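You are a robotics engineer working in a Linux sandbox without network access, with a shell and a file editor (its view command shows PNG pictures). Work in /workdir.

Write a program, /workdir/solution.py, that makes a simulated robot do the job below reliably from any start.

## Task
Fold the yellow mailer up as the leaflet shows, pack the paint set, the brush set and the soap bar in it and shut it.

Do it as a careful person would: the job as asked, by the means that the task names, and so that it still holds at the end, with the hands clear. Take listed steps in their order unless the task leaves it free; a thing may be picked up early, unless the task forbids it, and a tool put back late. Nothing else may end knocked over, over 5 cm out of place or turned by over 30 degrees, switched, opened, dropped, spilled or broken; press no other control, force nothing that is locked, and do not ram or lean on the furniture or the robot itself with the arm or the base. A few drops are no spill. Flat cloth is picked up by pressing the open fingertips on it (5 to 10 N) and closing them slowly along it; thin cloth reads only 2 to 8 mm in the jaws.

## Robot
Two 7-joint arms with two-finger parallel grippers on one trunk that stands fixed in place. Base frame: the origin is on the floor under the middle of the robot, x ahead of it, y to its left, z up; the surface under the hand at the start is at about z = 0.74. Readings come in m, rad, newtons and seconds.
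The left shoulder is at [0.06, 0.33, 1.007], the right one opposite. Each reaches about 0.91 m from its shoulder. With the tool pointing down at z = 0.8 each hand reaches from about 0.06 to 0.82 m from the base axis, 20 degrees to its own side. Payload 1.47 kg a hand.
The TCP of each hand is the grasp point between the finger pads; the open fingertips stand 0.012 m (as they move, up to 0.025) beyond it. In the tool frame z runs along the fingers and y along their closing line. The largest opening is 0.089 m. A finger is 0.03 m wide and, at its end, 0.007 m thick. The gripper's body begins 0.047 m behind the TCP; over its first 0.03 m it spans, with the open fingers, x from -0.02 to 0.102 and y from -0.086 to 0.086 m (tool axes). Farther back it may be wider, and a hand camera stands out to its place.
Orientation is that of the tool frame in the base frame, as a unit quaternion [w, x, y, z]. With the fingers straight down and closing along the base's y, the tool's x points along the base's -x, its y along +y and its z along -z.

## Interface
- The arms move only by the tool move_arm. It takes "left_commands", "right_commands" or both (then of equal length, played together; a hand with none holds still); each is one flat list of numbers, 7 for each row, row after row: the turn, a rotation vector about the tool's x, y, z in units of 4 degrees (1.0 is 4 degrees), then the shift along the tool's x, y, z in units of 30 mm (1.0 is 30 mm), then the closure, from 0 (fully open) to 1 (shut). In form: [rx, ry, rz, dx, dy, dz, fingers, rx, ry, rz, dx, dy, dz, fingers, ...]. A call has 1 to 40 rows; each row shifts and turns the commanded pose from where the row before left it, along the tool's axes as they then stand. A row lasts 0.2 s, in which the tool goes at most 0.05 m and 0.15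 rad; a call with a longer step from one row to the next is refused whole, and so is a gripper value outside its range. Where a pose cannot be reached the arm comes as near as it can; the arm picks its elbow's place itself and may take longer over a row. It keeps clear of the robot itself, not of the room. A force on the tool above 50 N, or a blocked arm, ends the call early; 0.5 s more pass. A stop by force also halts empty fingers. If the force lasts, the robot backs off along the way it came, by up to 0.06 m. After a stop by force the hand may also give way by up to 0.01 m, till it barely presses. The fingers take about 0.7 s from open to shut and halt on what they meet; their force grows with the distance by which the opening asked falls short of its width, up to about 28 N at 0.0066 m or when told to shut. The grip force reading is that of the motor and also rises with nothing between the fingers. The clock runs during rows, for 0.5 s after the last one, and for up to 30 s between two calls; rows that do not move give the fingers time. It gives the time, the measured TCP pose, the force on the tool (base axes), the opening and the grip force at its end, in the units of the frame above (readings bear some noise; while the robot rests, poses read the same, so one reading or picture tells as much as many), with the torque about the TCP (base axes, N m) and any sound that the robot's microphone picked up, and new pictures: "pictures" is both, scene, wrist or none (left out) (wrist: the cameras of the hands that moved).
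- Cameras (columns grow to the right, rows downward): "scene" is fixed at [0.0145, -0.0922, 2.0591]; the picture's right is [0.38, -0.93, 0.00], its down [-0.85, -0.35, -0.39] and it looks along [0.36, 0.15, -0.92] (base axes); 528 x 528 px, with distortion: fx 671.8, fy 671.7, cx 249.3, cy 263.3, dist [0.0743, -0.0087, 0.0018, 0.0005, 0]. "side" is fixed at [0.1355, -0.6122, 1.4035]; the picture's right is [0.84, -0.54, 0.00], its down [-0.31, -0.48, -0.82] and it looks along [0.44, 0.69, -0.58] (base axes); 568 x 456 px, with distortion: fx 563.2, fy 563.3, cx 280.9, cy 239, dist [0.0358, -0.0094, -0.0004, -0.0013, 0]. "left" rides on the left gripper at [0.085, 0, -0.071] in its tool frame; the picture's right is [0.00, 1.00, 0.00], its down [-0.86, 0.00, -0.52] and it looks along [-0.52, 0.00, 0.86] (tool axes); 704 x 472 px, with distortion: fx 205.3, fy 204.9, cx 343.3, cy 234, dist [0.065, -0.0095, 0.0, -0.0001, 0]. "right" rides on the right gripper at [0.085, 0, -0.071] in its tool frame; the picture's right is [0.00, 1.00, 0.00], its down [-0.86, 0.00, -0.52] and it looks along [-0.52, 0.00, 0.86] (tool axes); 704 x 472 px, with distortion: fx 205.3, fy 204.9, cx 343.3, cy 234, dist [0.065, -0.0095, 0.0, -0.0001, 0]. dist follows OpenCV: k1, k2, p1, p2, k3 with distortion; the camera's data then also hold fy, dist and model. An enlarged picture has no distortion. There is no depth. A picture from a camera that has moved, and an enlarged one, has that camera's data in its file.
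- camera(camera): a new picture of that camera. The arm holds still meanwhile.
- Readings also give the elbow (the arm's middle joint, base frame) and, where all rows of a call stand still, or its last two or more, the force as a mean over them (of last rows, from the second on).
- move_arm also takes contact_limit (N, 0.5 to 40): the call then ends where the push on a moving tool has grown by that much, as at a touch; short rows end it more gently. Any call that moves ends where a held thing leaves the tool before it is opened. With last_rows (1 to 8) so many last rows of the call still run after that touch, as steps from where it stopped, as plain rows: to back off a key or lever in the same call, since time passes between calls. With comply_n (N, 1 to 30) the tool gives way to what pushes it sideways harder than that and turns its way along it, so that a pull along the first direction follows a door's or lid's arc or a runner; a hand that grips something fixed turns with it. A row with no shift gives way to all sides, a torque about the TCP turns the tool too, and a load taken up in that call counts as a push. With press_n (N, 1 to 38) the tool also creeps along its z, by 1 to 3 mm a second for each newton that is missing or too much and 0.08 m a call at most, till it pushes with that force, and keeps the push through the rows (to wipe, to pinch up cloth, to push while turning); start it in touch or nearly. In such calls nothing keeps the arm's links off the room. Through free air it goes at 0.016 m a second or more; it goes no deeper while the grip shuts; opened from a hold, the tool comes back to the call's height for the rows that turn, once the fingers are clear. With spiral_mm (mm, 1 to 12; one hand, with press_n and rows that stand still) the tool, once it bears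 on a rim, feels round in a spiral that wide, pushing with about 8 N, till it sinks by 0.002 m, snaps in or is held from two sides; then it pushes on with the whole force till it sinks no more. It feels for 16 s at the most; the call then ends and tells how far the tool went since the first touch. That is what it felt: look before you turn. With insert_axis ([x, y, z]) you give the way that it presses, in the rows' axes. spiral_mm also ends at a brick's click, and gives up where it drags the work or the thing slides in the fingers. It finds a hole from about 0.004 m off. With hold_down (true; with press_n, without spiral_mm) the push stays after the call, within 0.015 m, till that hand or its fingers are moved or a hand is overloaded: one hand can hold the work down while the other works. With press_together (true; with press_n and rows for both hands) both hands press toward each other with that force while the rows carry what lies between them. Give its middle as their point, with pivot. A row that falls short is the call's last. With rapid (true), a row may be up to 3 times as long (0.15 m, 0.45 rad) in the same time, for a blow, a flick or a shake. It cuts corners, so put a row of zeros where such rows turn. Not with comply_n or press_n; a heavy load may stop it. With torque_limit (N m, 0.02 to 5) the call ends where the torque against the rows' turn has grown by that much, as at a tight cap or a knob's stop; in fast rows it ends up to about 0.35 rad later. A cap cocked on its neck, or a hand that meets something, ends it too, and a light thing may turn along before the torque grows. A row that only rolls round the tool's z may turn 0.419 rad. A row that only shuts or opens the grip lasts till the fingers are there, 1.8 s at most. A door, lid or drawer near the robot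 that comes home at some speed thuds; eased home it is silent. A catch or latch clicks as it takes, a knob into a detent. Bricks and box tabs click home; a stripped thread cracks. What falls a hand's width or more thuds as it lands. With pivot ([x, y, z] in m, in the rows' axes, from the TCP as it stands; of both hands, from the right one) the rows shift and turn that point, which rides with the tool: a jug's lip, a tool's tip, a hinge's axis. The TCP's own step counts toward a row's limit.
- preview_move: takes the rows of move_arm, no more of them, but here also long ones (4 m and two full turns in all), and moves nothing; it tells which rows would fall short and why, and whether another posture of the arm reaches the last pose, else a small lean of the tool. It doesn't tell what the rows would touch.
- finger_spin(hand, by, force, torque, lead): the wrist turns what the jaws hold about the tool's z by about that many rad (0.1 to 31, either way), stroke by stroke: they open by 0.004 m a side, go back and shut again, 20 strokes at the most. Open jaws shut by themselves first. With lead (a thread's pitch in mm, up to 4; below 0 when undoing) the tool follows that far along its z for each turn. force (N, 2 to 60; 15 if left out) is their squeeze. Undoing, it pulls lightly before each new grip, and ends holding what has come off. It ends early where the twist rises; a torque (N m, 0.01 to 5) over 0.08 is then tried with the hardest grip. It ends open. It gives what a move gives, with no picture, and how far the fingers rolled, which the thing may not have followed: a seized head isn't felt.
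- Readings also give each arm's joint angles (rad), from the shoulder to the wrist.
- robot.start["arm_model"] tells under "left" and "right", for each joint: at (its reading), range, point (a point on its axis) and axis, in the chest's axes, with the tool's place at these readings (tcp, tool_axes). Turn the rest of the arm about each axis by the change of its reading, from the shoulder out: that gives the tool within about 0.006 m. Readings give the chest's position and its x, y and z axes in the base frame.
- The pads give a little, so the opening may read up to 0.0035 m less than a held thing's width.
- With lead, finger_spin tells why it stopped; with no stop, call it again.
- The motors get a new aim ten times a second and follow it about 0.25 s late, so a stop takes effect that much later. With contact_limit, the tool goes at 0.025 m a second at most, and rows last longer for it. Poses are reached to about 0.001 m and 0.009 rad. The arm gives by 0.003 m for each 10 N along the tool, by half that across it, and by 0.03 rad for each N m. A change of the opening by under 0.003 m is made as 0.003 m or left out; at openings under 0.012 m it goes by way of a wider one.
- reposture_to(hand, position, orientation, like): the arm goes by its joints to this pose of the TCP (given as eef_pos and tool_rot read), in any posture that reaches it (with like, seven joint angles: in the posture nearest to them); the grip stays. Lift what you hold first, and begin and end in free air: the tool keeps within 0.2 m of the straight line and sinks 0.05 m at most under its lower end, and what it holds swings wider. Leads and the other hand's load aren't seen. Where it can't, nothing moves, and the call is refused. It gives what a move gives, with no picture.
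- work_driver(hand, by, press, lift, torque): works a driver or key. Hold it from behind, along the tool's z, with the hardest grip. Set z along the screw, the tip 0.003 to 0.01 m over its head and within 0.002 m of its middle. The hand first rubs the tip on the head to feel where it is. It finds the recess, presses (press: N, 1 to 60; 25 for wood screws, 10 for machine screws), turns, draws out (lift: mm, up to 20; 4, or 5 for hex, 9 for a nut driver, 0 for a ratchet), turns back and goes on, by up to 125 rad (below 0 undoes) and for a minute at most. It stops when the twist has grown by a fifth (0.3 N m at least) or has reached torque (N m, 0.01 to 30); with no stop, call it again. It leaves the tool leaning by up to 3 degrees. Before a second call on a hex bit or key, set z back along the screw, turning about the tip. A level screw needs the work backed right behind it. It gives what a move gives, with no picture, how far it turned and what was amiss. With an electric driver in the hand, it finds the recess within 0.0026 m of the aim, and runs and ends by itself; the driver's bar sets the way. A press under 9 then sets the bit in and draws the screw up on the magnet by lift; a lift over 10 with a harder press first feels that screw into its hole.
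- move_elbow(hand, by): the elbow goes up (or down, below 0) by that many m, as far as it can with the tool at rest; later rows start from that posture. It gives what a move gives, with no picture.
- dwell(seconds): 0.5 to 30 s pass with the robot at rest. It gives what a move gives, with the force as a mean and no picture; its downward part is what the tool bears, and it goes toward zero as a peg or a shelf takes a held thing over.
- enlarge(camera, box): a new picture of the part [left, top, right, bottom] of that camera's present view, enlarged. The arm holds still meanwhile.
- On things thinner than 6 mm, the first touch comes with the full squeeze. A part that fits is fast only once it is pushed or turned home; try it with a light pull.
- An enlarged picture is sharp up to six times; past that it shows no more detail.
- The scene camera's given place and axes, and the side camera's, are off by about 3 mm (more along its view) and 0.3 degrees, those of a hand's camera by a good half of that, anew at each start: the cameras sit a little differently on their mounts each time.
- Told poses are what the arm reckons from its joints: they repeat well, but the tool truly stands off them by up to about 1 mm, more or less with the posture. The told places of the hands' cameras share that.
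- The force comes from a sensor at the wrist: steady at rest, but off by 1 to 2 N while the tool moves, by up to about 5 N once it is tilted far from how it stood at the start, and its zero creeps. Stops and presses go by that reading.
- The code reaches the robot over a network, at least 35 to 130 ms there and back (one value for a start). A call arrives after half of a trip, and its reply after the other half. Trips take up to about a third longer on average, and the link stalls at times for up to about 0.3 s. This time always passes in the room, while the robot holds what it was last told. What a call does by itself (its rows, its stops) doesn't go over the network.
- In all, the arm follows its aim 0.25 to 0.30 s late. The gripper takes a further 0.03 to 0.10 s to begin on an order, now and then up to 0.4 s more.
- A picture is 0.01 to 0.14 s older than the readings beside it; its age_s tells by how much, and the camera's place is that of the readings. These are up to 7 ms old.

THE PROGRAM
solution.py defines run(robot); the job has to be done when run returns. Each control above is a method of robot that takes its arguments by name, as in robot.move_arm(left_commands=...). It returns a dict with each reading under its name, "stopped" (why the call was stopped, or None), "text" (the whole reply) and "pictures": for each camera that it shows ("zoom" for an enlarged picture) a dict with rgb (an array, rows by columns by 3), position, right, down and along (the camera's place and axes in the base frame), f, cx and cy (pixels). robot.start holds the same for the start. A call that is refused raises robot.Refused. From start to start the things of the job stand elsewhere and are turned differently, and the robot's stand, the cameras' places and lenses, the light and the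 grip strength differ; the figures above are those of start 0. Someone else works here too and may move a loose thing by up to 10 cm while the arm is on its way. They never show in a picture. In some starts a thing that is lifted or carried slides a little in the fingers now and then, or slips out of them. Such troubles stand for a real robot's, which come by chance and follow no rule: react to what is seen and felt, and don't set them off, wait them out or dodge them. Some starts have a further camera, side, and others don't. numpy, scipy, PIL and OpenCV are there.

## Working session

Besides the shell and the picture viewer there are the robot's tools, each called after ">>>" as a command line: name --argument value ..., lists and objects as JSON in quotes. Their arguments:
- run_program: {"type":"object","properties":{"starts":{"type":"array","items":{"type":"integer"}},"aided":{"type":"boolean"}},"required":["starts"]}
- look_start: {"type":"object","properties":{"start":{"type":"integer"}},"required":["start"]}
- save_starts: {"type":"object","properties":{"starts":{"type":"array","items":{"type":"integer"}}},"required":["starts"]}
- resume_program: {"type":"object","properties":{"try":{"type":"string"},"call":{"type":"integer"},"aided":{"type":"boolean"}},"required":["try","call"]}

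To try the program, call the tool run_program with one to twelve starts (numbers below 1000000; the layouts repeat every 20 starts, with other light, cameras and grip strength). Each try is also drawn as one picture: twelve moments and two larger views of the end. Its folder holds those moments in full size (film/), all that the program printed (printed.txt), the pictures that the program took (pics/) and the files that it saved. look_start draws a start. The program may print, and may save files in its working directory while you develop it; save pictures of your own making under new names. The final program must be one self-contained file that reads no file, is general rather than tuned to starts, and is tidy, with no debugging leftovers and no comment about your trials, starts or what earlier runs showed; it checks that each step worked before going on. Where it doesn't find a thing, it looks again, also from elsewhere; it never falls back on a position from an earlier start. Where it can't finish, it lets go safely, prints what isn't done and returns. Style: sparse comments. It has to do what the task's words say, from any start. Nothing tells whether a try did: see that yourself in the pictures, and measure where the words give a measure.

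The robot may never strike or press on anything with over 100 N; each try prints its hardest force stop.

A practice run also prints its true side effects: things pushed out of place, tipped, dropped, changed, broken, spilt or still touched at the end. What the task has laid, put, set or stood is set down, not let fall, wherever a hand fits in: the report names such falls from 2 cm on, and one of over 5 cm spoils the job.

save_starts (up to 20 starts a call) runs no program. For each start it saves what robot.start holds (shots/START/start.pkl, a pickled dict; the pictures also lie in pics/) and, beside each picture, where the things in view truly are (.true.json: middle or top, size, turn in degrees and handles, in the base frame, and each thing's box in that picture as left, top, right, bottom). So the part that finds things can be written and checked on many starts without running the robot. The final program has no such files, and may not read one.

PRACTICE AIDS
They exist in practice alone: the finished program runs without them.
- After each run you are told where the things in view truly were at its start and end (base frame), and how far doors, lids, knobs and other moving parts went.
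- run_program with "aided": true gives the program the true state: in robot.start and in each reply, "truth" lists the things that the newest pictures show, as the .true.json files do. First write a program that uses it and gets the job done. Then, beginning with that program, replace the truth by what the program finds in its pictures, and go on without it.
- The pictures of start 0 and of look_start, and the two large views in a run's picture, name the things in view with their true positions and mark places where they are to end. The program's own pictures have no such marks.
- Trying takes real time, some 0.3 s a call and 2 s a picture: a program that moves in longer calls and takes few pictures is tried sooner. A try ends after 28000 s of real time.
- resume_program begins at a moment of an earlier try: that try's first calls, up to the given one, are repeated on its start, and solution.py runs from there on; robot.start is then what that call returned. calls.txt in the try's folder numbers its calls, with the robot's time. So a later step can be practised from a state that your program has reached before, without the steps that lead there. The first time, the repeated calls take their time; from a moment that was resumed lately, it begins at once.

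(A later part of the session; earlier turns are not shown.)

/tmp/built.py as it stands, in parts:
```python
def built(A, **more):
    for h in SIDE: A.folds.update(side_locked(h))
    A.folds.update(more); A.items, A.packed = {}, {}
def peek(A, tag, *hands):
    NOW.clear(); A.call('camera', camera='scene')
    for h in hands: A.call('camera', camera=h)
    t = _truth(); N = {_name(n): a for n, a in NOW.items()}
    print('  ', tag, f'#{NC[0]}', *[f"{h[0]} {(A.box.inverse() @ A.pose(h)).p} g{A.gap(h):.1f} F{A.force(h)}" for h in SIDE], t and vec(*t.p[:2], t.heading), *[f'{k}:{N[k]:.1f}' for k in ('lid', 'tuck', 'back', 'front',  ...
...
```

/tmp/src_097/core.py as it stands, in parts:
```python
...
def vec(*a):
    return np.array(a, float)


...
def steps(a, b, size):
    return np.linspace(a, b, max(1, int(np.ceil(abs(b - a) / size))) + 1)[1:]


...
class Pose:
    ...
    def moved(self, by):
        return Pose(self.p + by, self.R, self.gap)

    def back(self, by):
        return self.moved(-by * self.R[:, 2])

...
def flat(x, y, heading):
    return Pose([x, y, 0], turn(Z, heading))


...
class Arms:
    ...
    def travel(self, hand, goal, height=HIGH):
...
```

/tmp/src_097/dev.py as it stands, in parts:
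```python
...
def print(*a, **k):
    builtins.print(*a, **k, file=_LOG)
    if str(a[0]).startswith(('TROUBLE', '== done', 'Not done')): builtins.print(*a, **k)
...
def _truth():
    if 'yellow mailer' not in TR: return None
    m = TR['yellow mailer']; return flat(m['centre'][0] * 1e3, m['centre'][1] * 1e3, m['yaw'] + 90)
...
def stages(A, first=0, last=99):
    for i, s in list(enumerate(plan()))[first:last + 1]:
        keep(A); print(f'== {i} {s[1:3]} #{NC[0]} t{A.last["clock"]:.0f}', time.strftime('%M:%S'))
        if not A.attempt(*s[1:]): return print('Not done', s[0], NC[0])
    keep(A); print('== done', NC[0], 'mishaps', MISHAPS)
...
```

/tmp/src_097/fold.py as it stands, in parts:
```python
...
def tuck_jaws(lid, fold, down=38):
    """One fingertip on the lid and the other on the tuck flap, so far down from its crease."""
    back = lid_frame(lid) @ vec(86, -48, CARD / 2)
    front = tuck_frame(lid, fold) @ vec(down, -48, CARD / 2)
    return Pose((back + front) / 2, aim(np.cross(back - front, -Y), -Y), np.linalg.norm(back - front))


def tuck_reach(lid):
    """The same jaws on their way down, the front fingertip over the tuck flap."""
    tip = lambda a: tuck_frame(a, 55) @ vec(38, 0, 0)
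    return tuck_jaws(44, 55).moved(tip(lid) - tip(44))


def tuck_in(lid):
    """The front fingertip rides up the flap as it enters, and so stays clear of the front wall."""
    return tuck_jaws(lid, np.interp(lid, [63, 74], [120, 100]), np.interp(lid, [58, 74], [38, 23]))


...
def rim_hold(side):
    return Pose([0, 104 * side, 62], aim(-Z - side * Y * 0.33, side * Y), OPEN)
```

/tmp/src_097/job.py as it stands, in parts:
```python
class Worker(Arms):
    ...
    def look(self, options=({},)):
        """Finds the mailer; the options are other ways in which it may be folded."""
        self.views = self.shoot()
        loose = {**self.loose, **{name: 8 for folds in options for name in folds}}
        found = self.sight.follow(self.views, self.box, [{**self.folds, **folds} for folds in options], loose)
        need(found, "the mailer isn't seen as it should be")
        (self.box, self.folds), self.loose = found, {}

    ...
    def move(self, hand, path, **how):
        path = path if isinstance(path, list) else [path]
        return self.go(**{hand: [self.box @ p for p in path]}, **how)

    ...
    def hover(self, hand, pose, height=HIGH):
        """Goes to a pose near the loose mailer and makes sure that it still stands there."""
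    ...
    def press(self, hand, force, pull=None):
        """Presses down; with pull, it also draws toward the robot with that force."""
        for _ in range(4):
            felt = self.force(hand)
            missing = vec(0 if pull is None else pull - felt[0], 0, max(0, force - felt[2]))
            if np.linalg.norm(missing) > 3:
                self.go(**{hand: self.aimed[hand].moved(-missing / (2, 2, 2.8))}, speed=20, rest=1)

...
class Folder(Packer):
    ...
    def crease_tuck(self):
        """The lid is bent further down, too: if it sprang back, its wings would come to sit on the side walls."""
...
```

View /tmp/a.png

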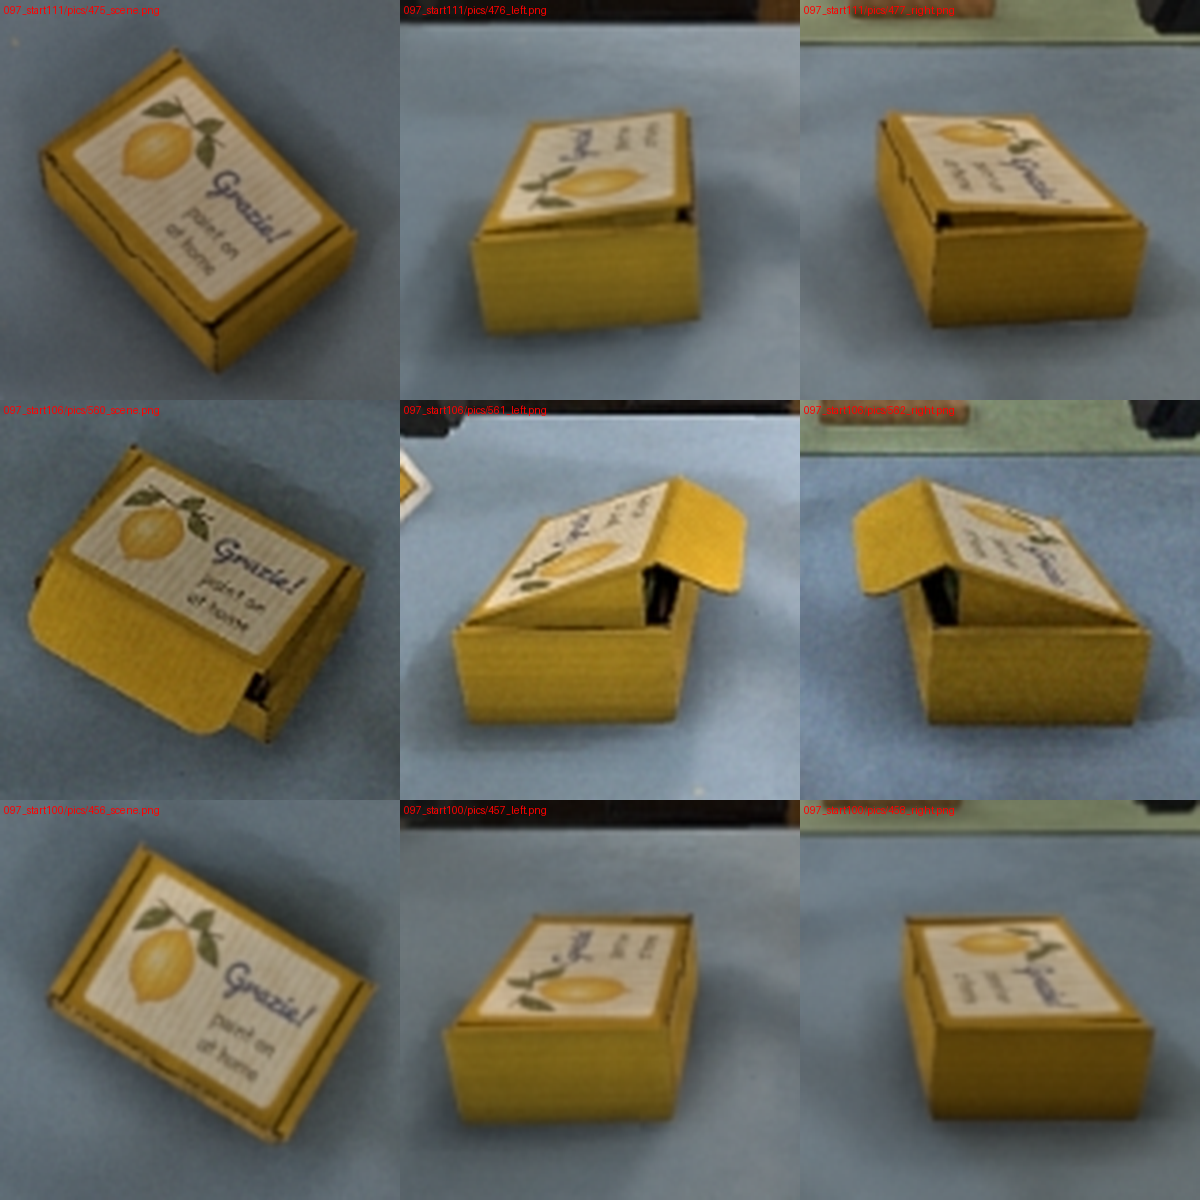

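```bash
cd /workdir; for d in runs/090_start* runs/097_start*; do echo "${d#runs/} $(sed -n '/^== 11/,$p' $d/log.txt | grep -B1 -m1 ' down #' | head -1 | sed 's/.*err \(\[[^]]*\]\).*lid/\1 lid/' | cut -c1-34) | $(sed -n '/^== 11/,$p' $d/log.txt | grep -E '^   (tuck|in) #' | head -2 | sed -E 's/ r \[[^]]*\] g[0-9.]+ F\[[^]]*\]//; s/#[0-9]+ l//; s/lw:.*tuck/tuck/; s/ +/ /g' | tr '\n' '|' | cut -c1-200)"; done; cat /tmp/built.py | sed -n 10,22p >/dev/null; grep -l tucktest runs/08*/solution.py 2>/dev/null | head; for r in 085 086 087 088 089; do echo $r; cat runs/${r}_*/log.txt | grep -E "^   (start|down|tuck|lid|open|shut|in)" | cut -c1-220 | head -12; done
```

```text
090_start25 [-0.  -1.4 -0.5] lid:43 ri:87 ro:9 |  tuck [-15.5 47.9 122.1] g39.1 F[-3.5 0.1 3.2] [524. -2. 1.] tuck:116.7 | in [-37.9 47.8 83.9] g40.5 F[-1. 0.3 3.1] [524. -2. 1.] tuck:101.2 |
090_start41 [-0.5 -1.4 -0.4] lid:43 ri:87/90 r |  tuck [-16.2 48.1 121.8] g38.8 F[-3.5 0.1 3.5] [526. 1. 1.] tuck:115.0 | in [-38.4 48.1 84.1] g38.1 F[0. 0.2 3.7] [526. 1. 1.] tuck:101.7 |
090_start60 [-0.3 -0.8 -0.9] lid:43 ri:86/90 r |  tuck [-16.6 47.2 122. ] g38.9 F[-3.9 0.6 2. ] [523. -1. 1.] tuck:116.4 | in [-38.8 46.6 83.8] g39.2 F[-1.5 -0.7 2.6] [523. -1. 1.] tuck:101.6 |
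090_start61 [-1.4 -0.2 -0.2] lid:43 ri:86/90 r |  tuck [-16.2 47.6 122.3] g38.9 F[-3.7 -0.5 2.8] [525. -4. 1.] tuck:113.7 | in [-38.3 47.6 84.7] g40.3 F[-1. -0.9 4.6] [525. -4. 1.] tuck:101.3 |
090_start63 [-0.1 -0.6 -0.3] lid:43 tuck:50 |  tuck [-16.1 47.8 121.5] g38.4 F[-3.7 -0.2 3.6] [525. -3. 0.] tuck:115.5 | in [-38.3 48. 84.1] g39.9 F[-0.3 0.9 4.1] [526. -3. 0.] tuck:101.2 |
090_start64 [-0.  -2.2  0.2] lid:42 ri:87 tuck |  tuck [-16.8 47.7 121.9] g39.3 F[-2.7 0.8 2.3] [525. -1. 0.] tuck:114.8 | in [-39.2 47.4 83. ] g38.0 F[-1. 0.2 3.1] [525. -1. 0.] tuck:101.5 |
090_start65 [-0.1  0.9 -0.3] lid:43 tuck:50 |  tuck [-16.7 47.8 122.5] g39.3 F[-4.2 0. 1.2] [524. 0. 1.] tuck:113.5 | in [-39.2 47.8 84.5] g40.3 F[-2.1 -0.1 2. ] [524. 0. 1.] tuck:101.0 |
090_start67 [ 0.6  2.1 -0.2] lid:44 ri:87/90 r |  tuck [-16.5 48. 122. ] g39.4 F[-2.5 -0.4 2.7] [525. -2. 0.] tuck:116.1 | in [-39.1 47.8 83.2] g38.2 F[-0.7 0.2 3.5] [525. -2. 0.] tuck:101.2 |
090_start69 [ 0.6  1.1 -0.3] lid:44 ri:87 tuck |  tuck [-16.7 48. 122. ] g38.8 F[-2.8 -0.7 3.2] [523. 0. 1.] tuck:116.0 | in [-39.1 47.6 82.8] g38.4 F[-0.9 0.5 3.4] [523. 0. 1.] tuck:101.7 |
090_start71 [-1.1 -1.1 -0.1] lid:42 ri:87/90 r |  tuck [-16.2 47.4 123. ] g38.9 F[-3. 0.5 2.2] [524. -4. 0.] tuck:114.2 | in [-38.2 47.4 85. ] g40.8 F[-0.2 1. 3.1] [524. -4. 0.] tuck:101.2 |
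090_start77 [ 1.3 -2.  -0.2] lid:42 ri:87 ro:9 |  tuck [-16.3 47.7 122.7] g39.3 F[-3. -0.1 3.4] [525. 0. 0.] tuck:116.7 | in [-38.2 48.1 85.2] g40.8 F[ 0.4 -1.1 4.1] [525. 0. 0.] tuck:101.5 |
090_start86 [ 1.5 -0.5  0.4] lid:43 ri:87 ro:9 |  tuck [-16. 47.3 121.2] g38.8 F[-3. -0.4 2.1] [526. 0. 0.] tuck:118.0 | in [-38.2 47.8 83.5] g40.5 F[-1.5 1. 3. ] [526. 0. 0.] tuck:104.1 |
097_start100 [ 0.1 -2.1 -0.2] lid:42 ri:86/90 r |  tuck [-16.8 48.9 121.5] g39.2 F[-3.2 -0.4 2.7]| in [-39.5 48.1 83.2] g40.3 F[-0.7 -0.3 3.2]|
097_start101 [ 0.3  0.1 -1. ] lid:43 ri:86/90 r |  tuck [-16.7 48.1 121.4] g39.1 F[-2.7 0.4 2.9]| in [-38.6 47.8 84.3] g40.9 F[ 1.3 -0.6 3.1]|
097_start102 [ 1.7  0.2 -0.2] lid:43 ri:86/90 r |  tuck [-16.6 47.2 121.8] g38.4 F[-3.4 -0.2 2.5]| in [-39.1 47.6 84.7] g39.6 F[-2. 0.8 3.4]|
097_start103 [-0.8  0.2 -0.3] lid:43 ri:86/90 r |  tuck [-16.4 47.7 121.8] g38.4 F[-3.1 -0.7 2.5]| in [-39.1 47.3 84. ] g40.5 F[-0.2 -0.1 3.6]|
097_start104 [ 0.5 -1.2 -0.6] lid:44 ri:86/90 r |  tuck [-16.3 47.8 121.7] g38.4 F[-3.5 0.4 3.3]| in [-39. 47.5 82.8] g39.6 F[-0.1 0.2 2.9]|
097_start105 [ 0.4 -1.7  0.3] lid:43 ri:87/90 r |  tuck [-16.9 46.9 121.3] g38.8 F[-2.7 -1.1 2.4]| in [-38.5 47.3 84.5] g40.4 F[ 0.6 -0.5 4.1]|
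097_start106 [-1.7  0.5 -0.9] lid:42 ri:86/90 r |  tuck [-16.5 47.9 122.1] g37.5 F[-4.6 0.7 2.1]| in [-35.4 47.4 94.7] g43.7 F[-3.6 5.1 17.7]|
097_start107 [-0. -1. -1.] lid:43 ri:86/90 rt:9 |  tuck [-17.9 48. 121.3] g39.2 F[-3.2 0.9 0.9]| in [-40.4 48. 81.8] g40.4 F[ 0.9 0.4 -0.5]|
097_start108 [ 1.4 -1.5 -0.3] lid:43 ri:87/90 r |  tuck [-16.8 47.6 121.9] g38.9 F[-3.2 -0.3 2.9]| in [-39.4 48.4 83.1] g38.9 F[-2. -0.3 3.4]|
097_start109 [ 0.6 -0.6  0.2] lid:43 ri:86/90 r |  tuck [-16.4 47.9 121.3] g38.7 F[-3.4 -0.3 2.7]| in [-38.9 47.8 83.2] g40.9 F[ 2.2 -1.2 2.3]|
097_start110 [ 0.4 -0.1  0. ] lid:42 ri:87/90 r |  tuck [-16.4 47. 121.9] g39.2 F[-3. 0.5 2.5]| in [-38.4 47.6 83.5] g40.7 F[0.7 0.4 3.3]|
097_start111 [ 0.   0.4 -0.9] lid:43 ri:86/90 r |  tuck [-16.7 47.7 121.9] g39.2 F[-3. -0.8 2.2]| in [-34.3 47.6 94.9] g43.6 F[-0.9 4.1 17.3]|
runs/086_start67/solution.py
runs/087_start67/solution.py
runs/088_start67/solution.py
runs/089_start86/solution.py
085
   start #3 l [-39.6  47.4 115.2] g58.5 F[-0.7  0.1  0.9] r [  -2.  -105.    62.1] g89.3 F[ 0.2 -1.6  1.9] [524.  -1.   0.] lid:58.2 tuck:57.7 back:90.8 front:89.5 left wing:88.2 right wing:87.9
086
087
   start #3 l [ 27.2  48.6 192.2] g65.1 F[ 0.4 -0.6  0.3] r [  -0.8 -103.3   61.8] g89.7 F[-2.5 -2.5 19.7] [524.  -1.   0.] lid:30.9 tuck:50.7 back:89.6 front:89.5 left wing:83.8 right wing:83.3
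   down #8 l [-18.6  47.6 149.2] g66.3 F[10.2 -0.2 16.1] r [   0.2 -102.1   61.8] g89.7 F[-1.6 -1.8 19. ] [524.  -1.   1.] lid:32.5 tuck:68.3 back:90.1 front:89.5 left wing:85.1 right wing:84.4
   tuck80 #12 l [-26.5  47.4 127.8] g56.2 F[-2.3 -0.7  2.2] r [   0.  -102.1   61.7] g89.7 F[-1.7 -1.8 18.8] [524.  -1.   1.] lid:47.2 tuck:73.8 back:90.2 front:89.5 left wing:87.9 right wing:87.9
   tuck100 #16 l [-22.1  47.8 124.1] g48.4 F[-3.3  0.3  2.2] r [   0.  -102.1   61.7] g89.7 F[-1.5 -1.7 18.7] [524.  -1.   0.] lid:47.4 tuck:95.3 back:89.9 front:89.5 right wing:87.9
   tuck120 #20 l [-16.5  47.3 120.9] g39.4 F[-3.   0.2  2.4] r [   0.  -102.1   61.7] g89.7 F[-1.6 -1.7 18.5] [524.  -1.   0.] lid:47.6 tuck:116.9 back:89.6 front:89.5 right wing:87.9
   lid59 #24 l [-27.7  47.4  99.9] g38.2 F[-2.4  0.6  4.4] r [   0.  -102.1   61.7] g89.7 F[-1.7 -1.7 18.9] [524.  -1.   0.] lid:58.1 tuck:118.0 back:90.6 front:89.5 left wing:88.2 right wing:87.9
   lid64 #28 l [-31.3  47.4  94.7] g37.8 F[-2.6  0.5  4.3] r [   0.  -102.1   61.7] g89.7 F[-1.7 -1.6 18.8] [524.  -1.   0.] lid:62.3 tuck:114.4 back:90.6 front:89.5 left wing:88.3 right wing:87.9
   lid69 #32 l [-35.9  47.2  88.7] g37.8 F[-3.   0.5  4.3] r [   0.  -102.1   61.7] g89.7 F[-1.6 -1.4 18.8] [524.  -1.   0.] lid:67.7 tuck:107.5 back:90.7 front:89.5 right wing:87.9
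   lid74 #36 l [-39.2  47.   82.3] g37.4 F[-1.1 -0.6  3.5] r [   0.  -102.1   61.7] g89.7 F[-1.8 -1.7 18.9] [524.  -1.   0.] lid:73.1 tuck:101.4 back:90.7 front:89.5 right wing:87.9
   open #40 l [-55.   47.2  76.4] g66.3 F[0.3 0.2 2.6] r [   0.  -102.1   61.7] g89.7 F[-1.6 -1.5 18.2] [524.  -1.   0.] lid:78.5 tuck:99.0 back:91.2 front:89.5 right wing:87.9
   shut #44 l [-56.5  47.   57.9] g66.7 F[0.  1.2 5.3] r [   0.  -102.1   61.7] g89.7 F[-1.9 -1.6 18.8] [524.  -1.   0.] lid:91.0 tuck:88.6 back:91.2 front:89.2 left wing:89.0 right wing:87.9
088
   start #3 l [ 27.2  48.6 192.2] g65.1 F[ 0.4 -0.6  0.3] r [  -0.8 -103.3   61.8] g89.7 F[-2.5 -2.5 19.7] [524.  -1.   0.] lid:30.9 tuck:50.7 back:89.6 front:89.5 left wing:83.8 right wing:83.3
   down #8 l [-21.7  52.1 143.2] g67.5 F[7.1 5.6 9.8] r [   1.6 -102.4   60.8] g90.1 F[-4.2 -2.9 16.5] [512.   3.   8.] lid:32.8 tuck:84.8 back:90.1 front:89.5 left wing:85.3 right wing:84.9
   tuck80 #12 l [-27.8  47.3 128.7] g57.3 F[-2.9 -0.3  3.4] r [   1.5 -102.1   60.4] g90.1 F[-4.  -2.1 15.4] [513.   3.   7.] lid:45.6 tuck:90.6 front:89.5 left wing:87.8 right wing:87.8
   tuck100 #16 l [-22.6  47.8 123.9] g48.8 F[-3.3  0.9  3.3] r [   2.5 -101.6   60. ] g89.7 F[-2.7 -1.2 14.3] [518.   2.   5.] lid:49.1 tuck:104.5 back:89.6 front:89.5 right wing:87.9
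   tuck120 #20 l [-17.2  47.3 120.5] g39.4 F[-3.2 -0.2  2.6] r [   2.8 -101.8   59.9] g89.7 F[-2.1 -0.9 14. ] [520.   2.   5.] lid:49.4 tuck:125.0 back:89.4 front:89.5 left wing:88.0 right wing:88.0
   lid59 #24 l [-27.8  46.3 100.8] g39.4 F[-1.8 -0.6  4.3] r [   2.8 -101.9   59.9] g89.7 F[-2.3 -1.1 14.1] [520.   2.   5.] lid:58.5 tuck:122.5 back:90.0 front:89.5 left wing:88.2 right wing:88.2
   lid64 #28 l [-31.1  45.9  95.6] g37.4 F[-0.9 -1.4  3.6] r [   2.8 -101.8   59.9] g89.7 F[-2.2 -1.1 13.9] [520.   2.   5.] lid:62.5 tuck:121.4 back:90.4 front:89.5 left wing:88.3 right wing:88.3
   lid69 #32 l [-35.6  45.7  90. ] g37.4 F[-1.4 -1.5  3.6] r [   2.8 -101.8   59.9] g89.7 F[-2.4 -1.2 14.2] [520.   2.   5.] lid:67.6 tuck:116.3 back:90.6 front:89.5 left wing:88.5 right wing:88.5
   lid74 #36 l [-39.1  45.9  82.9] g40.2 F[-2.3 -1.2  3.3] r [   2.8 -101.8   59.9] g89.7 F[-2.3 -1.1 14. ] [520.   2.   5.] lid:73.1 tuck:108.6 back:90.7 front:89.5 left wing:88.6 right wing:88.6
   open #40 l [-56.1  47.5  75.3] g66.3 F[ 0.8 -0.1  2.1] r [   2.6 -101.8   59.8] g89.7 F[-2.7 -1.  14.3] [519.   3.   5.] lid:80.1 tuck:98.0 back:91.2 front:89.5 right wing:88.8
   shut #44 l [-55.6  47.   59.7] g67.1 F[0.4 1.2 6.5] r [   2.5 -101.7   59.7] g89.7 F[-2.6 -1.2 13.9] [519.   3.   5.] lid:91.0 tuck:88.6 back:91.2 front:89.2 left wing:89.0 right wing:89.0
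089
   down #61 l [-28.7  48.  138.3] g65.5 F[-0.1 -0.1 -0.1] r [  -2.1 -103.5   60.6] g90.1 F[-2.1  0.  17.8] [527.   0.   1.] lw:87.7 lid:43.7 rw:88.3 tuck:51.3 
   tuck #64 l [-16.7  47.5 123.2] g38.4 F[-3.5  0.6  2.8] r [  -2.1 -103.5   60.6] g90.1 F[-1.7 -0.1 17.4] [527.   0.   1.] lw:87.8 lid:45.9 rw:88.3 tuck:117.1 
   in #67 l [-39.9  48.   82.8] g40.1 F[-1.6 -0.4  0. ] r [  -2.1 -103.2   60.6] g90.1 F[-1.3  0.8 17. ] [527.   0.   1.] lw:88.6 lid:71.6 rw:88.9 tuck:102.3 
   shut #70 l [-57.3  47.   58.9] g66.3 F[-0.2  0.6  2.7] r [  -2.1 -103.3   60.4] g90.1 F[-1.3  0.9 17.3] [527.   0.   1.] lid:90.2 rw:89.1 tuck:89.5 
```

```bash
cd /workdir; tail -12 runs/089_start86/solution.py; cat runs/089_start86/log.txt | cut -c1-200 | head -40; sed -n '395,398p' runs/079_start86/calls.txt; sed -n '400,446p' runs/097_start111/calls.txt | tr '\n' ';'
```

```text
    A.box = t.moved(vec(dx, 0, dz))
    A.travel("left", A.box @ tuck_reach(15), 0)
    A.move("left", [tuck_reach(a) for a in steps(15, 44, 8)], speed=60); P('down')
    for a, b in ((55, 80), (80, 100), (100, 120)) if many else ((55, 120),):
        A.move("left", [tuck_jaws(44, x) for x in steps(a, b, 5)], speed=40); P(f'tuck{b}')
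    for a, b in ((44, 59), (59, 64), (64, 69), (69, 74)) if many else ((44, 74),):
        A.move("left", [tuck_in(x) for x in steps(a, b, 2.5)], speed=30); P(f'lid{b}')
    if many: A.move("left", lid_push(80), speed=30); P('open')
    A.move("left", [lid_push(a) for a in np.linspace(80, 93, 4)], speed=30, rest=1); P('shut')
def trial(A):
    built(A); A.box = flat(525, 0, 0); A.look(); A.look(); PEEK[0] = True; JOINTS[0] = False
    stages(A, 10, 11)
  look #3 0.93 [523.9  -2.9   0. ] err [ 1.9 -0.9  0. ]  li:86/90 lt:93 ri:86/90 rt:93
  look #6 0.94 [524.3  -2.6   0. ] err [ 2.3 -0.6  0. ]  li:86/90 lt:93 ri:86/90 rt:93
== 10 ('fold_wings', ()) #6 t755 51:20
  look #11 0.95 [524.3  -1.4   0.2] err [2.3 0.6 0.2]  li:86/90 lt:93 rt:93
 #16 l q [ 1.46  0.34 -0.57  2.55 -2.11  0.99  3.04]
 #16 r q [ 1.43  0.32 -0.55  2.56 -2.14  1.    3.05]
 #18 l q [ 1.46  0.34 -0.56  2.56 -2.11  1.    3.04]
 #18 r q [ 1.42  0.32 -0.54  2.57 -2.13  1.    3.04]
 #19 l q [ 1.54  0.2  -0.51  2.67 -1.99  1.09  2.97]
 #19 r q [ 1.5   0.19 -0.48  2.68 -2.01  1.09  2.97]
 #21 reposture left [ 0.1 -0.3 -0.5  2.3  0.4  1.4  1.1]
 #23 reposture right [ 0.1 -0.3 -0.5  2.3  0.4  1.4  1.1]
  look #26 0.80 [528.7   0.1   0.8] err [ 1.7  1.1 -0.2]  li:86/90 lt:93 ri:86/90 rt:93
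== 11 ('shut_lid', ()) #26 t815 53:02
  look #30 0.91 [528.4  -1.4   0.5] err [ 1.4 -0.4 -0.5]  lid:45 ri:86/90 rt:93
 #35 t825 r [ 528.7 -105.    61. ] e[ 5.2  0.3 11.5] a0.7 F[-0.7 -0.4 15.5] g89.1 
 #36 t826 r [ 527.8 -104.9   60.9] e[ 5.6  0.4 13. ] a1.0 F[-0.8  0.2 18.3] g89.7 
   crease #43 l [-48.   59.7 127.7] g3.2 F[-1.5  0.   0.7] r [  -1.9 -103.4   60.7] g89.7 F[-1.7  0.2 17.3] [527.   0.   1.] lfe:89.5 li:86.4 lw:87.8 lt:92.9 rbe:89.7 rfe:89.7 ri:86.3 rw:88.5 ro:90.1 
   crease #47 l [-54.6  60.  145.5] g3.2 F[ 0.2 -0.5 -0.5] r [  -1.9 -103.4   60.7] g89.7 F[-1.5  0.2 17.5] [527.   0.   1.] lw:87.8 lid:44.8 rw:88.3 tuck:51.9 
   crease #51 l [-52.4  59.8 149.6] g3.2 F[ 0.9  0.1 -0.2] r [  -1.8 -103.3   60.7] g89.7 F[-1.4  0.4 17.5] [527.   0.   1.] lw:87.5 lid:42.3 rw:88.1 tuck:52.2 
  look #57 0.89 [528.6  -1.2   0.5] err [ 1.6 -1.2 -0.5]  lid:42 ri:86/90 rt:93 tuck:50
   down #61 l [-28.7  48.  138.3] g65.5 F[-0.1 -0.1 -0.1] r [  -2.1 -103.5   60.6] g90.1 F[-2.1  0.  17.8] [527.   0.   1.] lw:87.7 lid:43.7 rw:88.3 tuck:51.3 
   tuck #64 l [-16.7  47.5 123.2] g38.4 F[-3.5  0.6  2.8] r [  -2.1 -103.5   60.6] g90.1 F[-1.7 -0.1 17.4] [527.   0.   1.] lw:87.8 lid:45.9 rw:88.3 tuck:117.1 
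   in #67 l [-39.9  48.   82.8] g40.1 F[-1.6 -0.4  0. ] r [  -2.1 -103.2   60.6] g90.1 F[-1.3  0.8 17. ] [527.   0.   1.] lw:88.6 lid:71.6 rw:88.9 tuck:102.3 
   shut #70 l [-57.3  47.   58.9] g66.3 F[-0.2  0.6  2.7] r [  -2.1 -103.3   60.4] g90.1 F[-1.3  0.9 17.3] [527.   0.   1.] lid:90.2 rw:89.1 tuck:89.5 
  look #78 0.94 [529.3   0.2   1. ] err [ 2.3  0.2 -0. ]  li:86/90 lt:93 ri:86/90 rt:93
== done 78 mishaps []
395 754.2 s camera
396 754.3 s camera
397 761.4 s move_arm
398 768.1 s move_arm
400 768.9 s reposture_to;401 769.0 s camera;402 769.2 s camera;403 769.3 s camera;404 772.7 s move_arm;405 772.8 s camera;406 772.9 s camera;407 773.1 s camera;408 774.3 s move_arm;409 776.1 s move_arm;410 777.4 s move_arm;411 778.6 s move_arm;412 779.7 s move_arm;413 780.8 s move_arm;414 783.7 s move_arm;415 785.1 s move_arm;416 786.8 s move_arm;417 791.5 s move_arm;418 804.1 s dwell;419 806.8 s move_arm;420 813.4 s dwell;421 816.0 s move_arm;422 817.6 s dwell;423 819.1 s move_arm;424 820.4 s move_arm;425 824.9 s move_arm;426 825.0 s camera;427 825.1 s camera;428 825.2 s camera;429 831.6 s move_arm;430 833.9 s move_arm;431 837.2 s move_arm;432 840.3 s move_arm;433 843.0 s move_arm;434 863.5 s dwell;435 865.0 s move_arm;436 866.1 s move_arm;437 866.9 s move_arm;438 873.4 s move_arm;439 874.5 s move_arm;440 877.5 s move_arm;441 877.6 s camera;442 877.7 s camera;443 877.9 s camera;
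```

```bash
cd /workdir; (cat /tmp/built.py; cat <<'E'
class Stop(Exception): pass
def trial(A):
    built(A); A.box = flat(525, 0, 0); A.look(); A.look()
    stages(A, 10, 10)
    A.hover("right", rim_hold(-1).back(30)); A.move("right", rim_hold(-1), speed=25); A.press("right", 20, 2)
    A.crease_tuck(); t = _truth(); print('true', t.p, t.heading)
    A.travel("left", A.box @ tuck_reach(15))
    A.move("left", [tuck_reach(a) for a in steps(15, 44, 8)], speed=60)
    A.move("left", [tuck_jaws(44, a) for a in steps(55, 120, 5)], speed=40)
    for dx, dz in ((0, 0), (-2, 0), (-4, 0), (-6, 0), (0, -3), (-3, -3), (-3, 3), (0, 0)):
        A.box = t.moved(vec(dx, 0, dz)); print('offset', dx, dz)
        A.move("left", tuck_in(44), speed=30)
        A.move("left", [tuck_in(a) for a in steps(44, 64, 2.5)], speed=30); peek(A, 'at64', 'left', 'right')
        A.move("left", [tuck_in(a) for a in steps(64, 74, 2.5)], speed=30); peek(A, 'at74', 'left', 'right')
        A.move("left", [tuck_in(a) for a in steps(74, 44, 2.5)], speed=30); peek(A, 'back', 'left', 'right')
E
) | ./mk
```

```text
(no output)
```

>>> resume_program --try "079_start86" --call 396 --aided true

```text
start 86: the program ran to its end; ended at 953 s after 162 calls; force stops 0; side effects: kit box flap is still touched; kit box right side is still touched; kit box right roll is still touched; picture: runs/098_start86/film.png
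truly, at the start (base frame, m): yellow mailer middle [0.494, -0.164, 0.741], turned 3.0 degrees; paint set middle [0.519, 0.212, 0.749], turned 34.0 degrees; yellow mailer inside top [0.494, -0.16, 0.743], turned 3.0 degrees; brush set middle [0.481, -0.538, 0.748], turned -144.0 degrees; soap bar middle [0.384, 0.183, 0.749], turned -144.0 degrees; yellow mailer tuck flap middle [0.48, 0.108, 0.741], turned to -0.0 degrees (shut 90.0, open 0.0); yellow mailer lid middle [0.484, 0.02, 0.741], turned to -0.0 degrees (shut 90.0, open 0.0); yellow mailer left lid wing middle [0.379, 0.016, 0.741], turned to 0.0 degrees (shut 90.0, open 0.0); yellow mailer right lid wing middle [0.59, 0.027, 0.741], turned to 0.0 degrees (shut 90.0, open 0.0); yellow mailer front wall middle [0.499, -0.256, 0.741], turned to 0.0 degrees (shut 90.0, open 0.0); yellow mailer left front ear middle [0.382, -0.262, 0.741], turned to -0.0 degrees (shut 90.0, open 0.0); yellow mailer back wall middle [0.489, -0.071, 0.741], turned to -0.0 degrees (shut 90.0, open 0.0); yellow mailer left back ear middle [0.372, -0.078, 0.741], turned to 0.0 degrees (shut 90.0, open 0.0); yellow mailer right front ear middle [0.616, -0.249, 0.741], turned to -0.0 degrees (shut 90.0, open 0.0); yellow mailer right back ear middle [0.606, -0.066, 0.741], turned to 0.0 degrees (shut 90.0, open 0.0); yellow mailer left outer wall middle [0.369, -0.17, 0.741], turned to -0.0 degrees (shut 90.0, open 0.0)
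truly, at the end (base frame, m): yellow mailer middle [0.542, 0.005, 0.741], turned -99.0 degrees; paint set middle [0.544, 0.025, 0.752], turned 171.0 degrees; yellow mailer inside top [0.546, 0.004, 0.743], turned -99.0 degrees; brush set middle [0.53, 0.008, 0.769], turned 81.0 degrees; soap bar middle [0.527, -0.042, 0.752], turned -10.0 degrees; yellow mailer right wall top middle [0.529, -0.084, 0.804], turned to 93.0 degrees (shut 90.0, open 0.0); yellow mailer right lid wing middle [0.528, -0.077, 0.819], turned to 88.2 degrees (shut 90.0, open 0.0); yellow mailer right outer wall middle [0.528, -0.088, 0.773], turned to 89.6 degrees (shut 90.0, open 0.0); yellow mailer right inner wall middle [0.529, -0.08, 0.773], turned to 86.4 degrees (shut 90.0, open 0.0); yellow mailer tuck flap middle [0.487, 0.013, 0.85], turned to 83.6 degrees (shut 90.0, open 0.0); yellow mailer right back ear middle [0.562, -0.089, 0.772], turned to 89.5 degrees (shut 90.0, open 0.0); yellow mailer right front ear middle [0.495, -0.079, 0.772], turned to 89.5 degrees (shut 90.0, open 0.0); yellow mailer lid middle [0.554, 0.003, 0.838], turned to 56.3 degrees (shut 90.0, open 0.0); yellow mailer left lid wing middle [0.553, 0.087, 0.819], turned to 88.2 degrees (shut 90.0, open 0.0); yellow mailer left wall top middle [0.556, 0.094, 0.804], turned to 92.9 degrees (shut 90.0, open 0.0); yellow mailer front wall middle [0.482, 0.014, 0.773], turned to 90.0 degrees (shut 90.0, open 0.0)
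truly, parts that move: yellow mailer tuck flap turns from 90 (shut) to 0 (open) degrees: -0 at the start, -0 to 116.2 on the way, 83.6 at the end; yellow mailer lid turns from 90 (shut) to 0 (open) degrees: -0 at the start, -1.5 to 76.9 on the way, 56.3 at the end; yellow mailer left lid wing turns from 90 (shut) to 0 (open) degrees: 0 at the start, -0.9 to 93.5 on the way, 88.2 at the end; yellow mailer right lid wing turns from 90 (shut) to 0 (open) degrees: 0 at the start, 0 to 94.1 on the way, 88.2 at the end; yellow mailer front wall turns from 90 (shut) to 0 (open) degrees: 0 at the start, 0 to 133.8 on the way, 90 at the end; yellow mailer left front ear turns from 90 (shut) to 0 (open) degrees: -0 at the start, -0 to 148.7 on the way, 89.5 at the end; yellow mailer back wall turns from 90 (shut) to 0 (open) degrees: -0 at the start, -0 to 136.2 on the way, 90.5 at the end; yellow mailer left back ear turns from 90 (shut) to 0 (open) degrees: 0 at the start, -1.4 to 151.5 on the way, 89.5 at the end
== done 26 mishaps []
```

```bash
cd /workdir; sed -n '/^true/,$p' runs/098_start86/log.txt | cut -c1-260
```

```text
true [526.  -1.   0.] 1.0
offset 0 0
 #56 t887 l [492.7  46.8  93.4] e[-1.8  0.5 -0.4] a0.3 F[-2.5  1.1  1.7] g37.2 stopped in row 8 (left hand): the held thing left the tool; the commanded pose is now the measured one
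 #57 t888 r [ 526.5 -104.3   60.9] e[ 5.3  1.5 12.7] a1.1 F[-1.1  0.8 21.1] g89.7 
   pressed again #57 r [  -1.3 -103.3   60.9] g89.7 F[-1.1  0.8 21.1]
   at64 #61 l [-31.2  47.3  94.1] g36.9 F[-3.6  2.   0.8] r [  -1.4 -103.4   60.9] g89.7 F[-1.1  0.6 21. ] [527.   0.   1.] lid:64.1 tuck:112.1 left wing:88.4 right wing:88.7
   at74 #65 l [-38.6  46.6  83.1] g40.1 F[ 0.5 -0.6  2.3] r [  -1.5 -103.5   60.9] g89.7 F[-1.3  0.5 21.1] [527.   0.   1.] lid:72.0 tuck:101.9 front:89.5 left wing:88.6 right wing:88.8
   back #69 l [-16.7  47.  120.8] g37.6 F[-3.9  0.4  1.8] r [  -1.4 -103.8   60.8] g89.7 F[-1.6  0.4 21. ] [528.   0.   1.] lid:54.4 tuck:114.0 left wing:88.0 right wing:88.4
offset -2 0
   at64 #74 l [-30.8  47.1  94.7] g37.2 F[-2.8  0.9  2.9] r [   0.6 -103.7   60.8] g89.7 F[-1.7  0.4 21.2] [528.   0.   1.] lid:65.3 tuck:107.4 left wing:88.4 right wing:88.7
   at74 #78 l [-38.7  47.3  82.7] g40.1 F[0.6 0.5 1.7] r [   0.6 -103.6   60.7] g89.7 F[-1.4  0.7 20.6] [528.   0.   1.] lid:72.9 tuck:101.4 front:89.5 left wing:88.6 right wing:88.9
   back #82 l [-16.7  46.9 120.7] g37.6 F[-5.1  0.5  2.2] r [   0.7 -103.9   60.7] g89.7 F[-1.5  0.5 21. ] [528.   0.   0.] lid:57.8 tuck:109.0 left wing:88.1 right wing:88.5
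offset -4 0
   at64 #87 l [-30.5  46.7  95. ] g37.6 F[-2.4 -0.8  2.3] r [   2.8 -103.8   60.7] g89.7 F[-1.1  0.7 20.5] [528.   0.   0.] lid:66.1 tuck:102.3 front:89.5 left wing:88.4 right wing:88.7
   at74 #91 l [-38.5  47.6  83.2] g40.5 F[0.3 0.2 2.7] r [   2.8 -103.7   60.6] g89.7 F[-1.1  0.7 20.5] [528.   0.   0.] lid:72.9 tuck:101.3 front:89.4 left wing:88.6 right wing:88.9
   back #95 l [-16.8  46.8 121.1] g38.4 F[-5.   1.2  2.2] r [   2.9 -104.    60.5] g90.1 F[-0.9  0.5 20.3] [529.   0.   0.] lid:59.7 tuck:101.1 left wing:88.2 right wing:88.5
offset -6 0
   at64 #100 l [-29.7  46.   98.7] g38.4 F[-0.8  0.6  6.5] r [   5.  -104.    60.5] g90.1 F[-0.7  0.4 20. ] [529.   0.   0.] lid:64.6 tuck:97.0 front:90.0 left wing:88.3 right wing:88.6
   at74 #104 l [-39.4  46.8  82.1] g39.5 F[-1.8  0.3  1.3] r [   5.1 -103.8   60.5] g90.1 F[-0.8  0.9 19.8] [529.   0.   0.] lid:74.1 tuck:75.3 front:89.3 left wing:88.6 right wing:88.9
   back #108 l [-15.8  47.5 120.9] g37.6 F[-3.1  0.3  1. ] r [   5.3 -104.3   60. ] g90.1 F[ 0.   0.2 19.4] [530.   0.  -1.] lid:56.0 tuck:98.6 left wing:88.1 right wing:88.2
offset 0 -3
 #110 t923 l [493.3  45.7  90.8] e[-1.1 -0.7  0.1] a0.5 F[-0.7  0.4  0. ] g36.9 stopped in row 8 (left hand): the held thing left the tool; the commanded pose is now the measured one
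 #111 t924 r [ 528.5 -105.2   59.9] e[ 7.2  0.7 11.7] a1.5 F[ 1.5  0.4 18. ] g89.7 
   pressed again #111 r [   0.7 -104.2   62.9] g89.7 F[ 1.5  0.4 18. ]
   at64 #115 l [-31.3  46.9  94. ] g36.9 F[-3.1  0.6  1.7] r [   0.6 -104.2   62.9] g89.7 F[ 1.5  0.4 17.6] [532.   1.  -1.] lid:67.4 tuck:103.7 front:90.3 left wing:88.5 right wing:88.5
   at74 #119 l [-38.   46.9  83.4] g40.1 F[0.3 0.4 2.4] r [   0.6 -104.2   62.9] g89.7 F[ 1.4  0.3 17.7] [532.   1.  -1.] lid:74.5 tuck:101.3 front:89.9 left wing:88.6 right wing:88.7
   back #123 l [-16.9  48.3 120.4] g38.0 F[-4.4  1.3  1.1] r [   1.  -104.1   62.6] g90.1 F[ 2.   0.9 17.2] [534.   2.  -3.] lid:61.0 tuck:100.5 left wing:88.2 right wing:88.2
offset -3 -3
   at64 #128 l [-30.7  48.   93.9] g37.2 F[-1.5  1.   0.8] r [   4.2 -104.5   61.6] g89.7 F[ 4.2  1.1 14.1] [535.   2.  -3.] lid:71.8 tuck:86.4 front:90.0 left wing:88.5 right wing:88.5
   at74 #132 l [-38.6  47.5  81.7] g37.2 F[-0.2  1.   1.7] r [   4.2 -104.5   61.6] g89.7 F[ 4.1  1.1 14.2] [535.   2.  -3.] lid:76.7 tuck:66.4 front:90.0 left wing:88.7 right wing:88.7
   back #136 l [-15.4  48.3 120.5] g38.0 F[-2.2  1.2  0.8] r [   4.1 -104.8   61.1] g90.1 F[ 4.3  0.7 13.3] [539.   3.  -6.] lid:58.3 tuck:86.6 front:90.0 left wing:88.2 right wing:88.2
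offset -3 3
   at64 #141 l [-30.4  47.7  93.4] g35.9 F[-0.8  0.3  0.7] r [   4.1 -104.8   55.1] g90.1 F[ 4.2  0.8 13.5] [539.   3.  -6.] lid:67.7 tuck:79.8 front:90.0 left wing:88.5 right wing:88.5
   at74 #145 l [-38.9  47.4  81.7] g39.1 F[ 0.4 -0.1  1.3] r [   4.4 -104.7   55. ] g90.1 F[ 4.3  0.9 13.4] [539.   3.  -6.] lid:74.1 tuck:64.9 front:90.0 left wing:88.6 right wing:88.6
   back #149 l [-15.2  48.1 120.4] g39.5 F[-0.9  0.4  0. ] r [   4.3 -104.8   54.8] g90.1 F[ 4.5  0.8 13.2] [540.   4.  -7.] lid:60.2 tuck:66.2 front:90.0 left wing:88.3 right wing:88.3
offset 0 0
   at64 #154 l [-30.3  47.2  93.6] g36.5 F[-0.9  0.6  0.6] r [   1.3 -104.8   57.7] g90.1 F[ 4.5  0.8 13.4] [540.   4.  -7.] lid:72.2 tuck:77.0 front:90.0 left wing:88.6 right wing:88.6
   at74 #158 l [-38.6  47.7  82.5] g39.5 F[0.4 0.7 1.4] r [   1.3 -104.8   57.7] g90.1 F[ 4.6  0.6 13.3] [540.   4.  -7.] lid:75.3 tuck:64.9 front:90.0 left wing:88.7 right wing:88.7
   back #162 l [-15.3  47.6 120.5] g36.9 F[-1.7  1.2  1.1] r [   0.9 -105.    57.1] g90.1 F[ 4.   0.6 13. ] [542.   5.  -9.] lid:56.3 tuck:83.6 front:90.0 left wing:88.2 right wing:88.2
```

```bash
cd /workdir; sed -n '135,250p' src/sight.py; cat /tmp/v.py; grep -h '^   shut' runs/09[07]_start*/log.txt | sed -E 's/ r \[.*//' | awk '{print $4,$5,$6,$7,$8,$9,$10,$11}' | tr '\n' ';'
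```

```text
    def project(self, points):
        x, y, z = np.moveaxis(self.pose().inverse() @ points, -1, 0)
        seen = z > np.hypot(x, y) / 2.1
        x, y = (c / np.where(seen, z, np.inf) for c in (x, y))
        k1, k2, p1, p2, _ = self.picture["dist"]
        rr = x * x + y * y
        bulge = 1 + k1 * rr + k2 * rr * rr
        column = self.picture["f"] * (x * bulge + 2 * p1 * x * y + p2 * (rr + 2 * x * x)) + self.picture["cx"]
        row = self.picture["fy"] * (y * bulge + 2 * p2 * x * y + p1 * (rr + 2 * y * y)) + self.picture["cy"]
        return np.where(seen[..., None], np.stack([column, row], -1), -1e4)

    def above(self, image, points):
        return self.read(image, self.project(points))


def grid(middle, reach, pitch):
    """Points of the table top; rows run along x and columns along y."""
    x, y = (np.arange(m - r, m + r, pitch) for m, r in zip(middle, reach))
    return np.stack([*np.meshgrid(x, y, indexing="ij"), np.zeros((len(x), len(y)))], -1)


class Sight:
    def __init__(self):
        self.mailer = Mailer()
        self.cloth = {}
        self.drift = np.zeros(18)
        self.trust = np.diag(1 / vec(3, 3, 6, 0.3, 0.3, 0.3, *[1.6, 1.6, 3, 0.17, 0.17, 0.17] * 2) ** 2)

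    def view(self, name, picture):
        view = View(name, picture)
        if name not in self.cloth:
            r, g, b = (colours := view.above(view.rgb, grid((600, 0), (200, 450), 6)).reshape(-1, 3)).T
            bluish = (b > 0.97 * r) & (g > 1.02 * r) & (g > 50)
            self.cloth[name] = np.median(colours[bluish], 0) if bluish.sum() > 300 else vec(112, 128, 138)
        view.sort(self.cloth[name])
        self.correct([view], self.drift)
        return view

    @staticmethod
    def correct(views, drift):
        for view in views:
            view.drift = drift.reshape(3, 6)[CAMERAS.index(view.name)]

    def fit(self, views, box, folds, loose, scales):
        """Fits place, loose folds and the cameras' mounts to the card's outline.

        Returns the share of the seen outline that the model explains, the result and the normal matrix."""
        names = list(loose)
        first = vec(*self.drift, *box.p[:2], box.heading, *(folds.get(n, 0) for n in names))
        prior = np.diag(1 / vec(*[np.inf] * 18, 150, 150, 40, *loose.values()) ** 2)
        prior[:18, :18] = self.trust
        state = first.copy()
        shape = lambda s: (flat(*s[18:21]), {**folds, **dict(zip(names, s[21:]))})
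        nudges = np.eye(len(state)) * 0.05
        for scale in scales:
            frames = self.mailer.frames(*shape(state))
            points = self.mailer.rims(frames)[0]
            shifts = [self.mailer.rims(self.mailer.frames(*shape(state + d)))[0] - points for d in nudges[18:]]
            normal, pull, misses = prior.copy(), prior @ (first - state), [np.zeros(0)]
            for view in views:
                self.correct([view], state[:18])
                camera = view.pose()
                chosen, out = self.mailer.skyline(frames, camera.p)
                at = view.project(points[chosen])
                across = view.project(points[chosen] + out) - at
                along = view.project(points[chosen] + np.cross(out, points[chosen] - camera.p) / 400) - at
                facing = along[:, ::-1] * (1, -1) / (np.linalg.norm(along, axis=1, keepdims=True) + 1e-9)
                zoom = (facing * across).sum(1)
                facing, zoom = facing * np.sign(zoom)[:, None], np.abs(zoom)
                seen = np.flatnonzero((zoom > 0.05) & (zoom < 20))
                if not len(seen) or not len(view.edges):
                    continue
                weight = (6 + 2 * scale) * np.median(zoom[seen])
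                j = seen[cKDTree(np.c_[at, facing * weight][seen]).query(np.c_[view.edges, view.outward * weight])[1]]
                miss = ((view.edges - at[j]) * facing[j]).sum(1) / zoom[j]
                apart = np.maximum(np.abs(miss), np.linalg.norm(view.edges - at[j], axis=1) / zoom[j] - 5)
                slopes = np.zeros((len(j), len(state)))
                slopes[:, 18:] = np.column_stack([(s[chosen[j]] * out[j]).sum(1) for s in shifts]) / 0.05
                k = 6 * CAMERAS.index(view.name)
                slopes[:, k:k + 3] = -out[j] @ camera.R
                slopes[:, k + 3:k + 6] = -np.radians(np.cross(points[chosen[j]] - camera.p, out[j]) @ camera.R)
                noise = np.hypot(0.6, 0.4 / zoom[j])
                share = 1 / (1 + (apart / (scale * noise)) ** 2) ** 2 / (scale * noise) ** 2 / np.maximum(zoom[j], 0.5) / 25
                normal += (slopes.T * share) @ slopes
                pull += (slopes.T * share) @ miss
                misses.append(apart / noise)
            state = state + np.linalg.solve(normal, pull)
        misses = np.concatenate(misses)
        return (misses < 3).sum() / (len(misses) + 10), shape(state), state[:18], normal

    def follow(self, views, box, options, loose):
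        """The mailer's place and folds, given where it last stood and the sets of folds it may have; None if nothing fits."""
        loose = {name: loose.get(name, 2) for name in self.mailer.panels if name != "floor"}
        best = (0,)
        for places in (lambda folds: [box] if box else [], lambda folds: self.guesses(views, folds)):
            for folds in options:
                for place in places(folds):
                    share, found, drift, normal = self.fit(views, place, folds, loose, (16, 8, 5, 3, 2, 1.5, 1.5))
                    faces = found[0] @ self.mailer.faces(found[1])
                    score = share - np.mean([view.above(view.table, faces) for view in views])
                    self.correct(views, self.drift)
                    best = max(best, (score, found, drift, normal), key=lambda fit: fit[0])
            self.share = best[0]
            if best[0] > 0.72:
                break
        if best[0] < 0.6:
            return None
        _, found, self.drift, normal = best
        self.trust = np.linalg.inv(np.linalg.inv(normal)[:18, :18])
        self.correct(views, self.drift)
        return found

    def guesses(self, views, folds):
        """The places at which the mailer would best cover the largest yellow patch."""
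        points = grid((550, 0), (420, 600), 6)
import pickle,json,time
exec(open('/workdir/src/core.py').read()+open('/workdir/src/fold.py').read()+open('/workdir/src/sight.py').read())
np.set_printoptions(precision=1,suppress=True,linewidth=200)
def start(s):
    st=pickle.load(open(f'/workdir/shots/{s}/start.pkl','rb')); T={}
    for c in ('scene','left','right','side'):
        for t in json.load(open(f'/workdir/shots/{s}/pics/000_{c}.true.json'))['things']: T[t['name']]=t
    return st,T
def tp(t,add=0): return flat(t['centre'][0]*1e3,t['centre'][1]*1e3,t['yaw']+add)
[-55.6 48. 59. ] g66.5 F[-0.2 0.6 4.1];[-56.6 48.5 57.8] g66.0 F[0.5 0.6 3.3] ;[-56.4 47.4 57.7] g66.8 F[-0.3 0.3 2.8] ;[-56.6 47.7 58.1] g67.0 F[ 0.4 -0.1 3.6];[-56.6 48.1 57.7] g66.8 F[-0.7 1.4 4.3] ;[-57.2 47.6 57.9] g66.8 F[0. 1.3 3.2] ;[-56.8 47.9 58.2] g66.8 F[0.6 0.2 2. ];[-56.7 48.2 58.1] g66.3 F[0.5 0.9 4.3] ;[-56.7 48.5 58.2] g66.8 F[0.1 0.8 3.8] ;[-56. 48.4 58.5] g66.7 F[0.2 1. 2.7] ;[-56.4 48. 58. ] g66.3 F[0.7 0.1 3.2];[-56.3 47.6 58. ] g66.9 F[-0.3 1.4 4.;[-56.9 48.8 57.1] g66.2 F[1.2 0. 3.1] ;[-57. 48.3 57.1] g65.9 F[1.2 0.6 3.1] ;[-57.2 47.8 58.1] g66.5 F[0.6 0.8 3.2] ;[-57.1 47.6 57.6] g65.9 F[-1. -0.8 3.5] ;[-56.5 47.5 58.5] g66.4 F[-0.4 1.1 5. ];[-57.4 47.7 58.4] g66.8 F[0.4 0.5 3.7] ;[-54.7 48.2 62.5] g67.6 F[0.3 3.5 9.1] ;[-57.9 47.4 58.2] g66.3 F[-1. -0.1 2.3] ;[-57.9 48.1 57.6] g66.8 F[1. 1.4 2.7] ;[-56.2 48.2 58.1] g66.4 F[1. 0.1 2.8] ;[-57.3 48. 58. ] g66.7 F[0.1 1. 4.3];[-57.2 47.4 57.6] g66.0 F[-0.3 -0.2 2.3] ;[-40.4 47.2 83.7] g78.1 F[16.4 2.1 26.5] ;
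```

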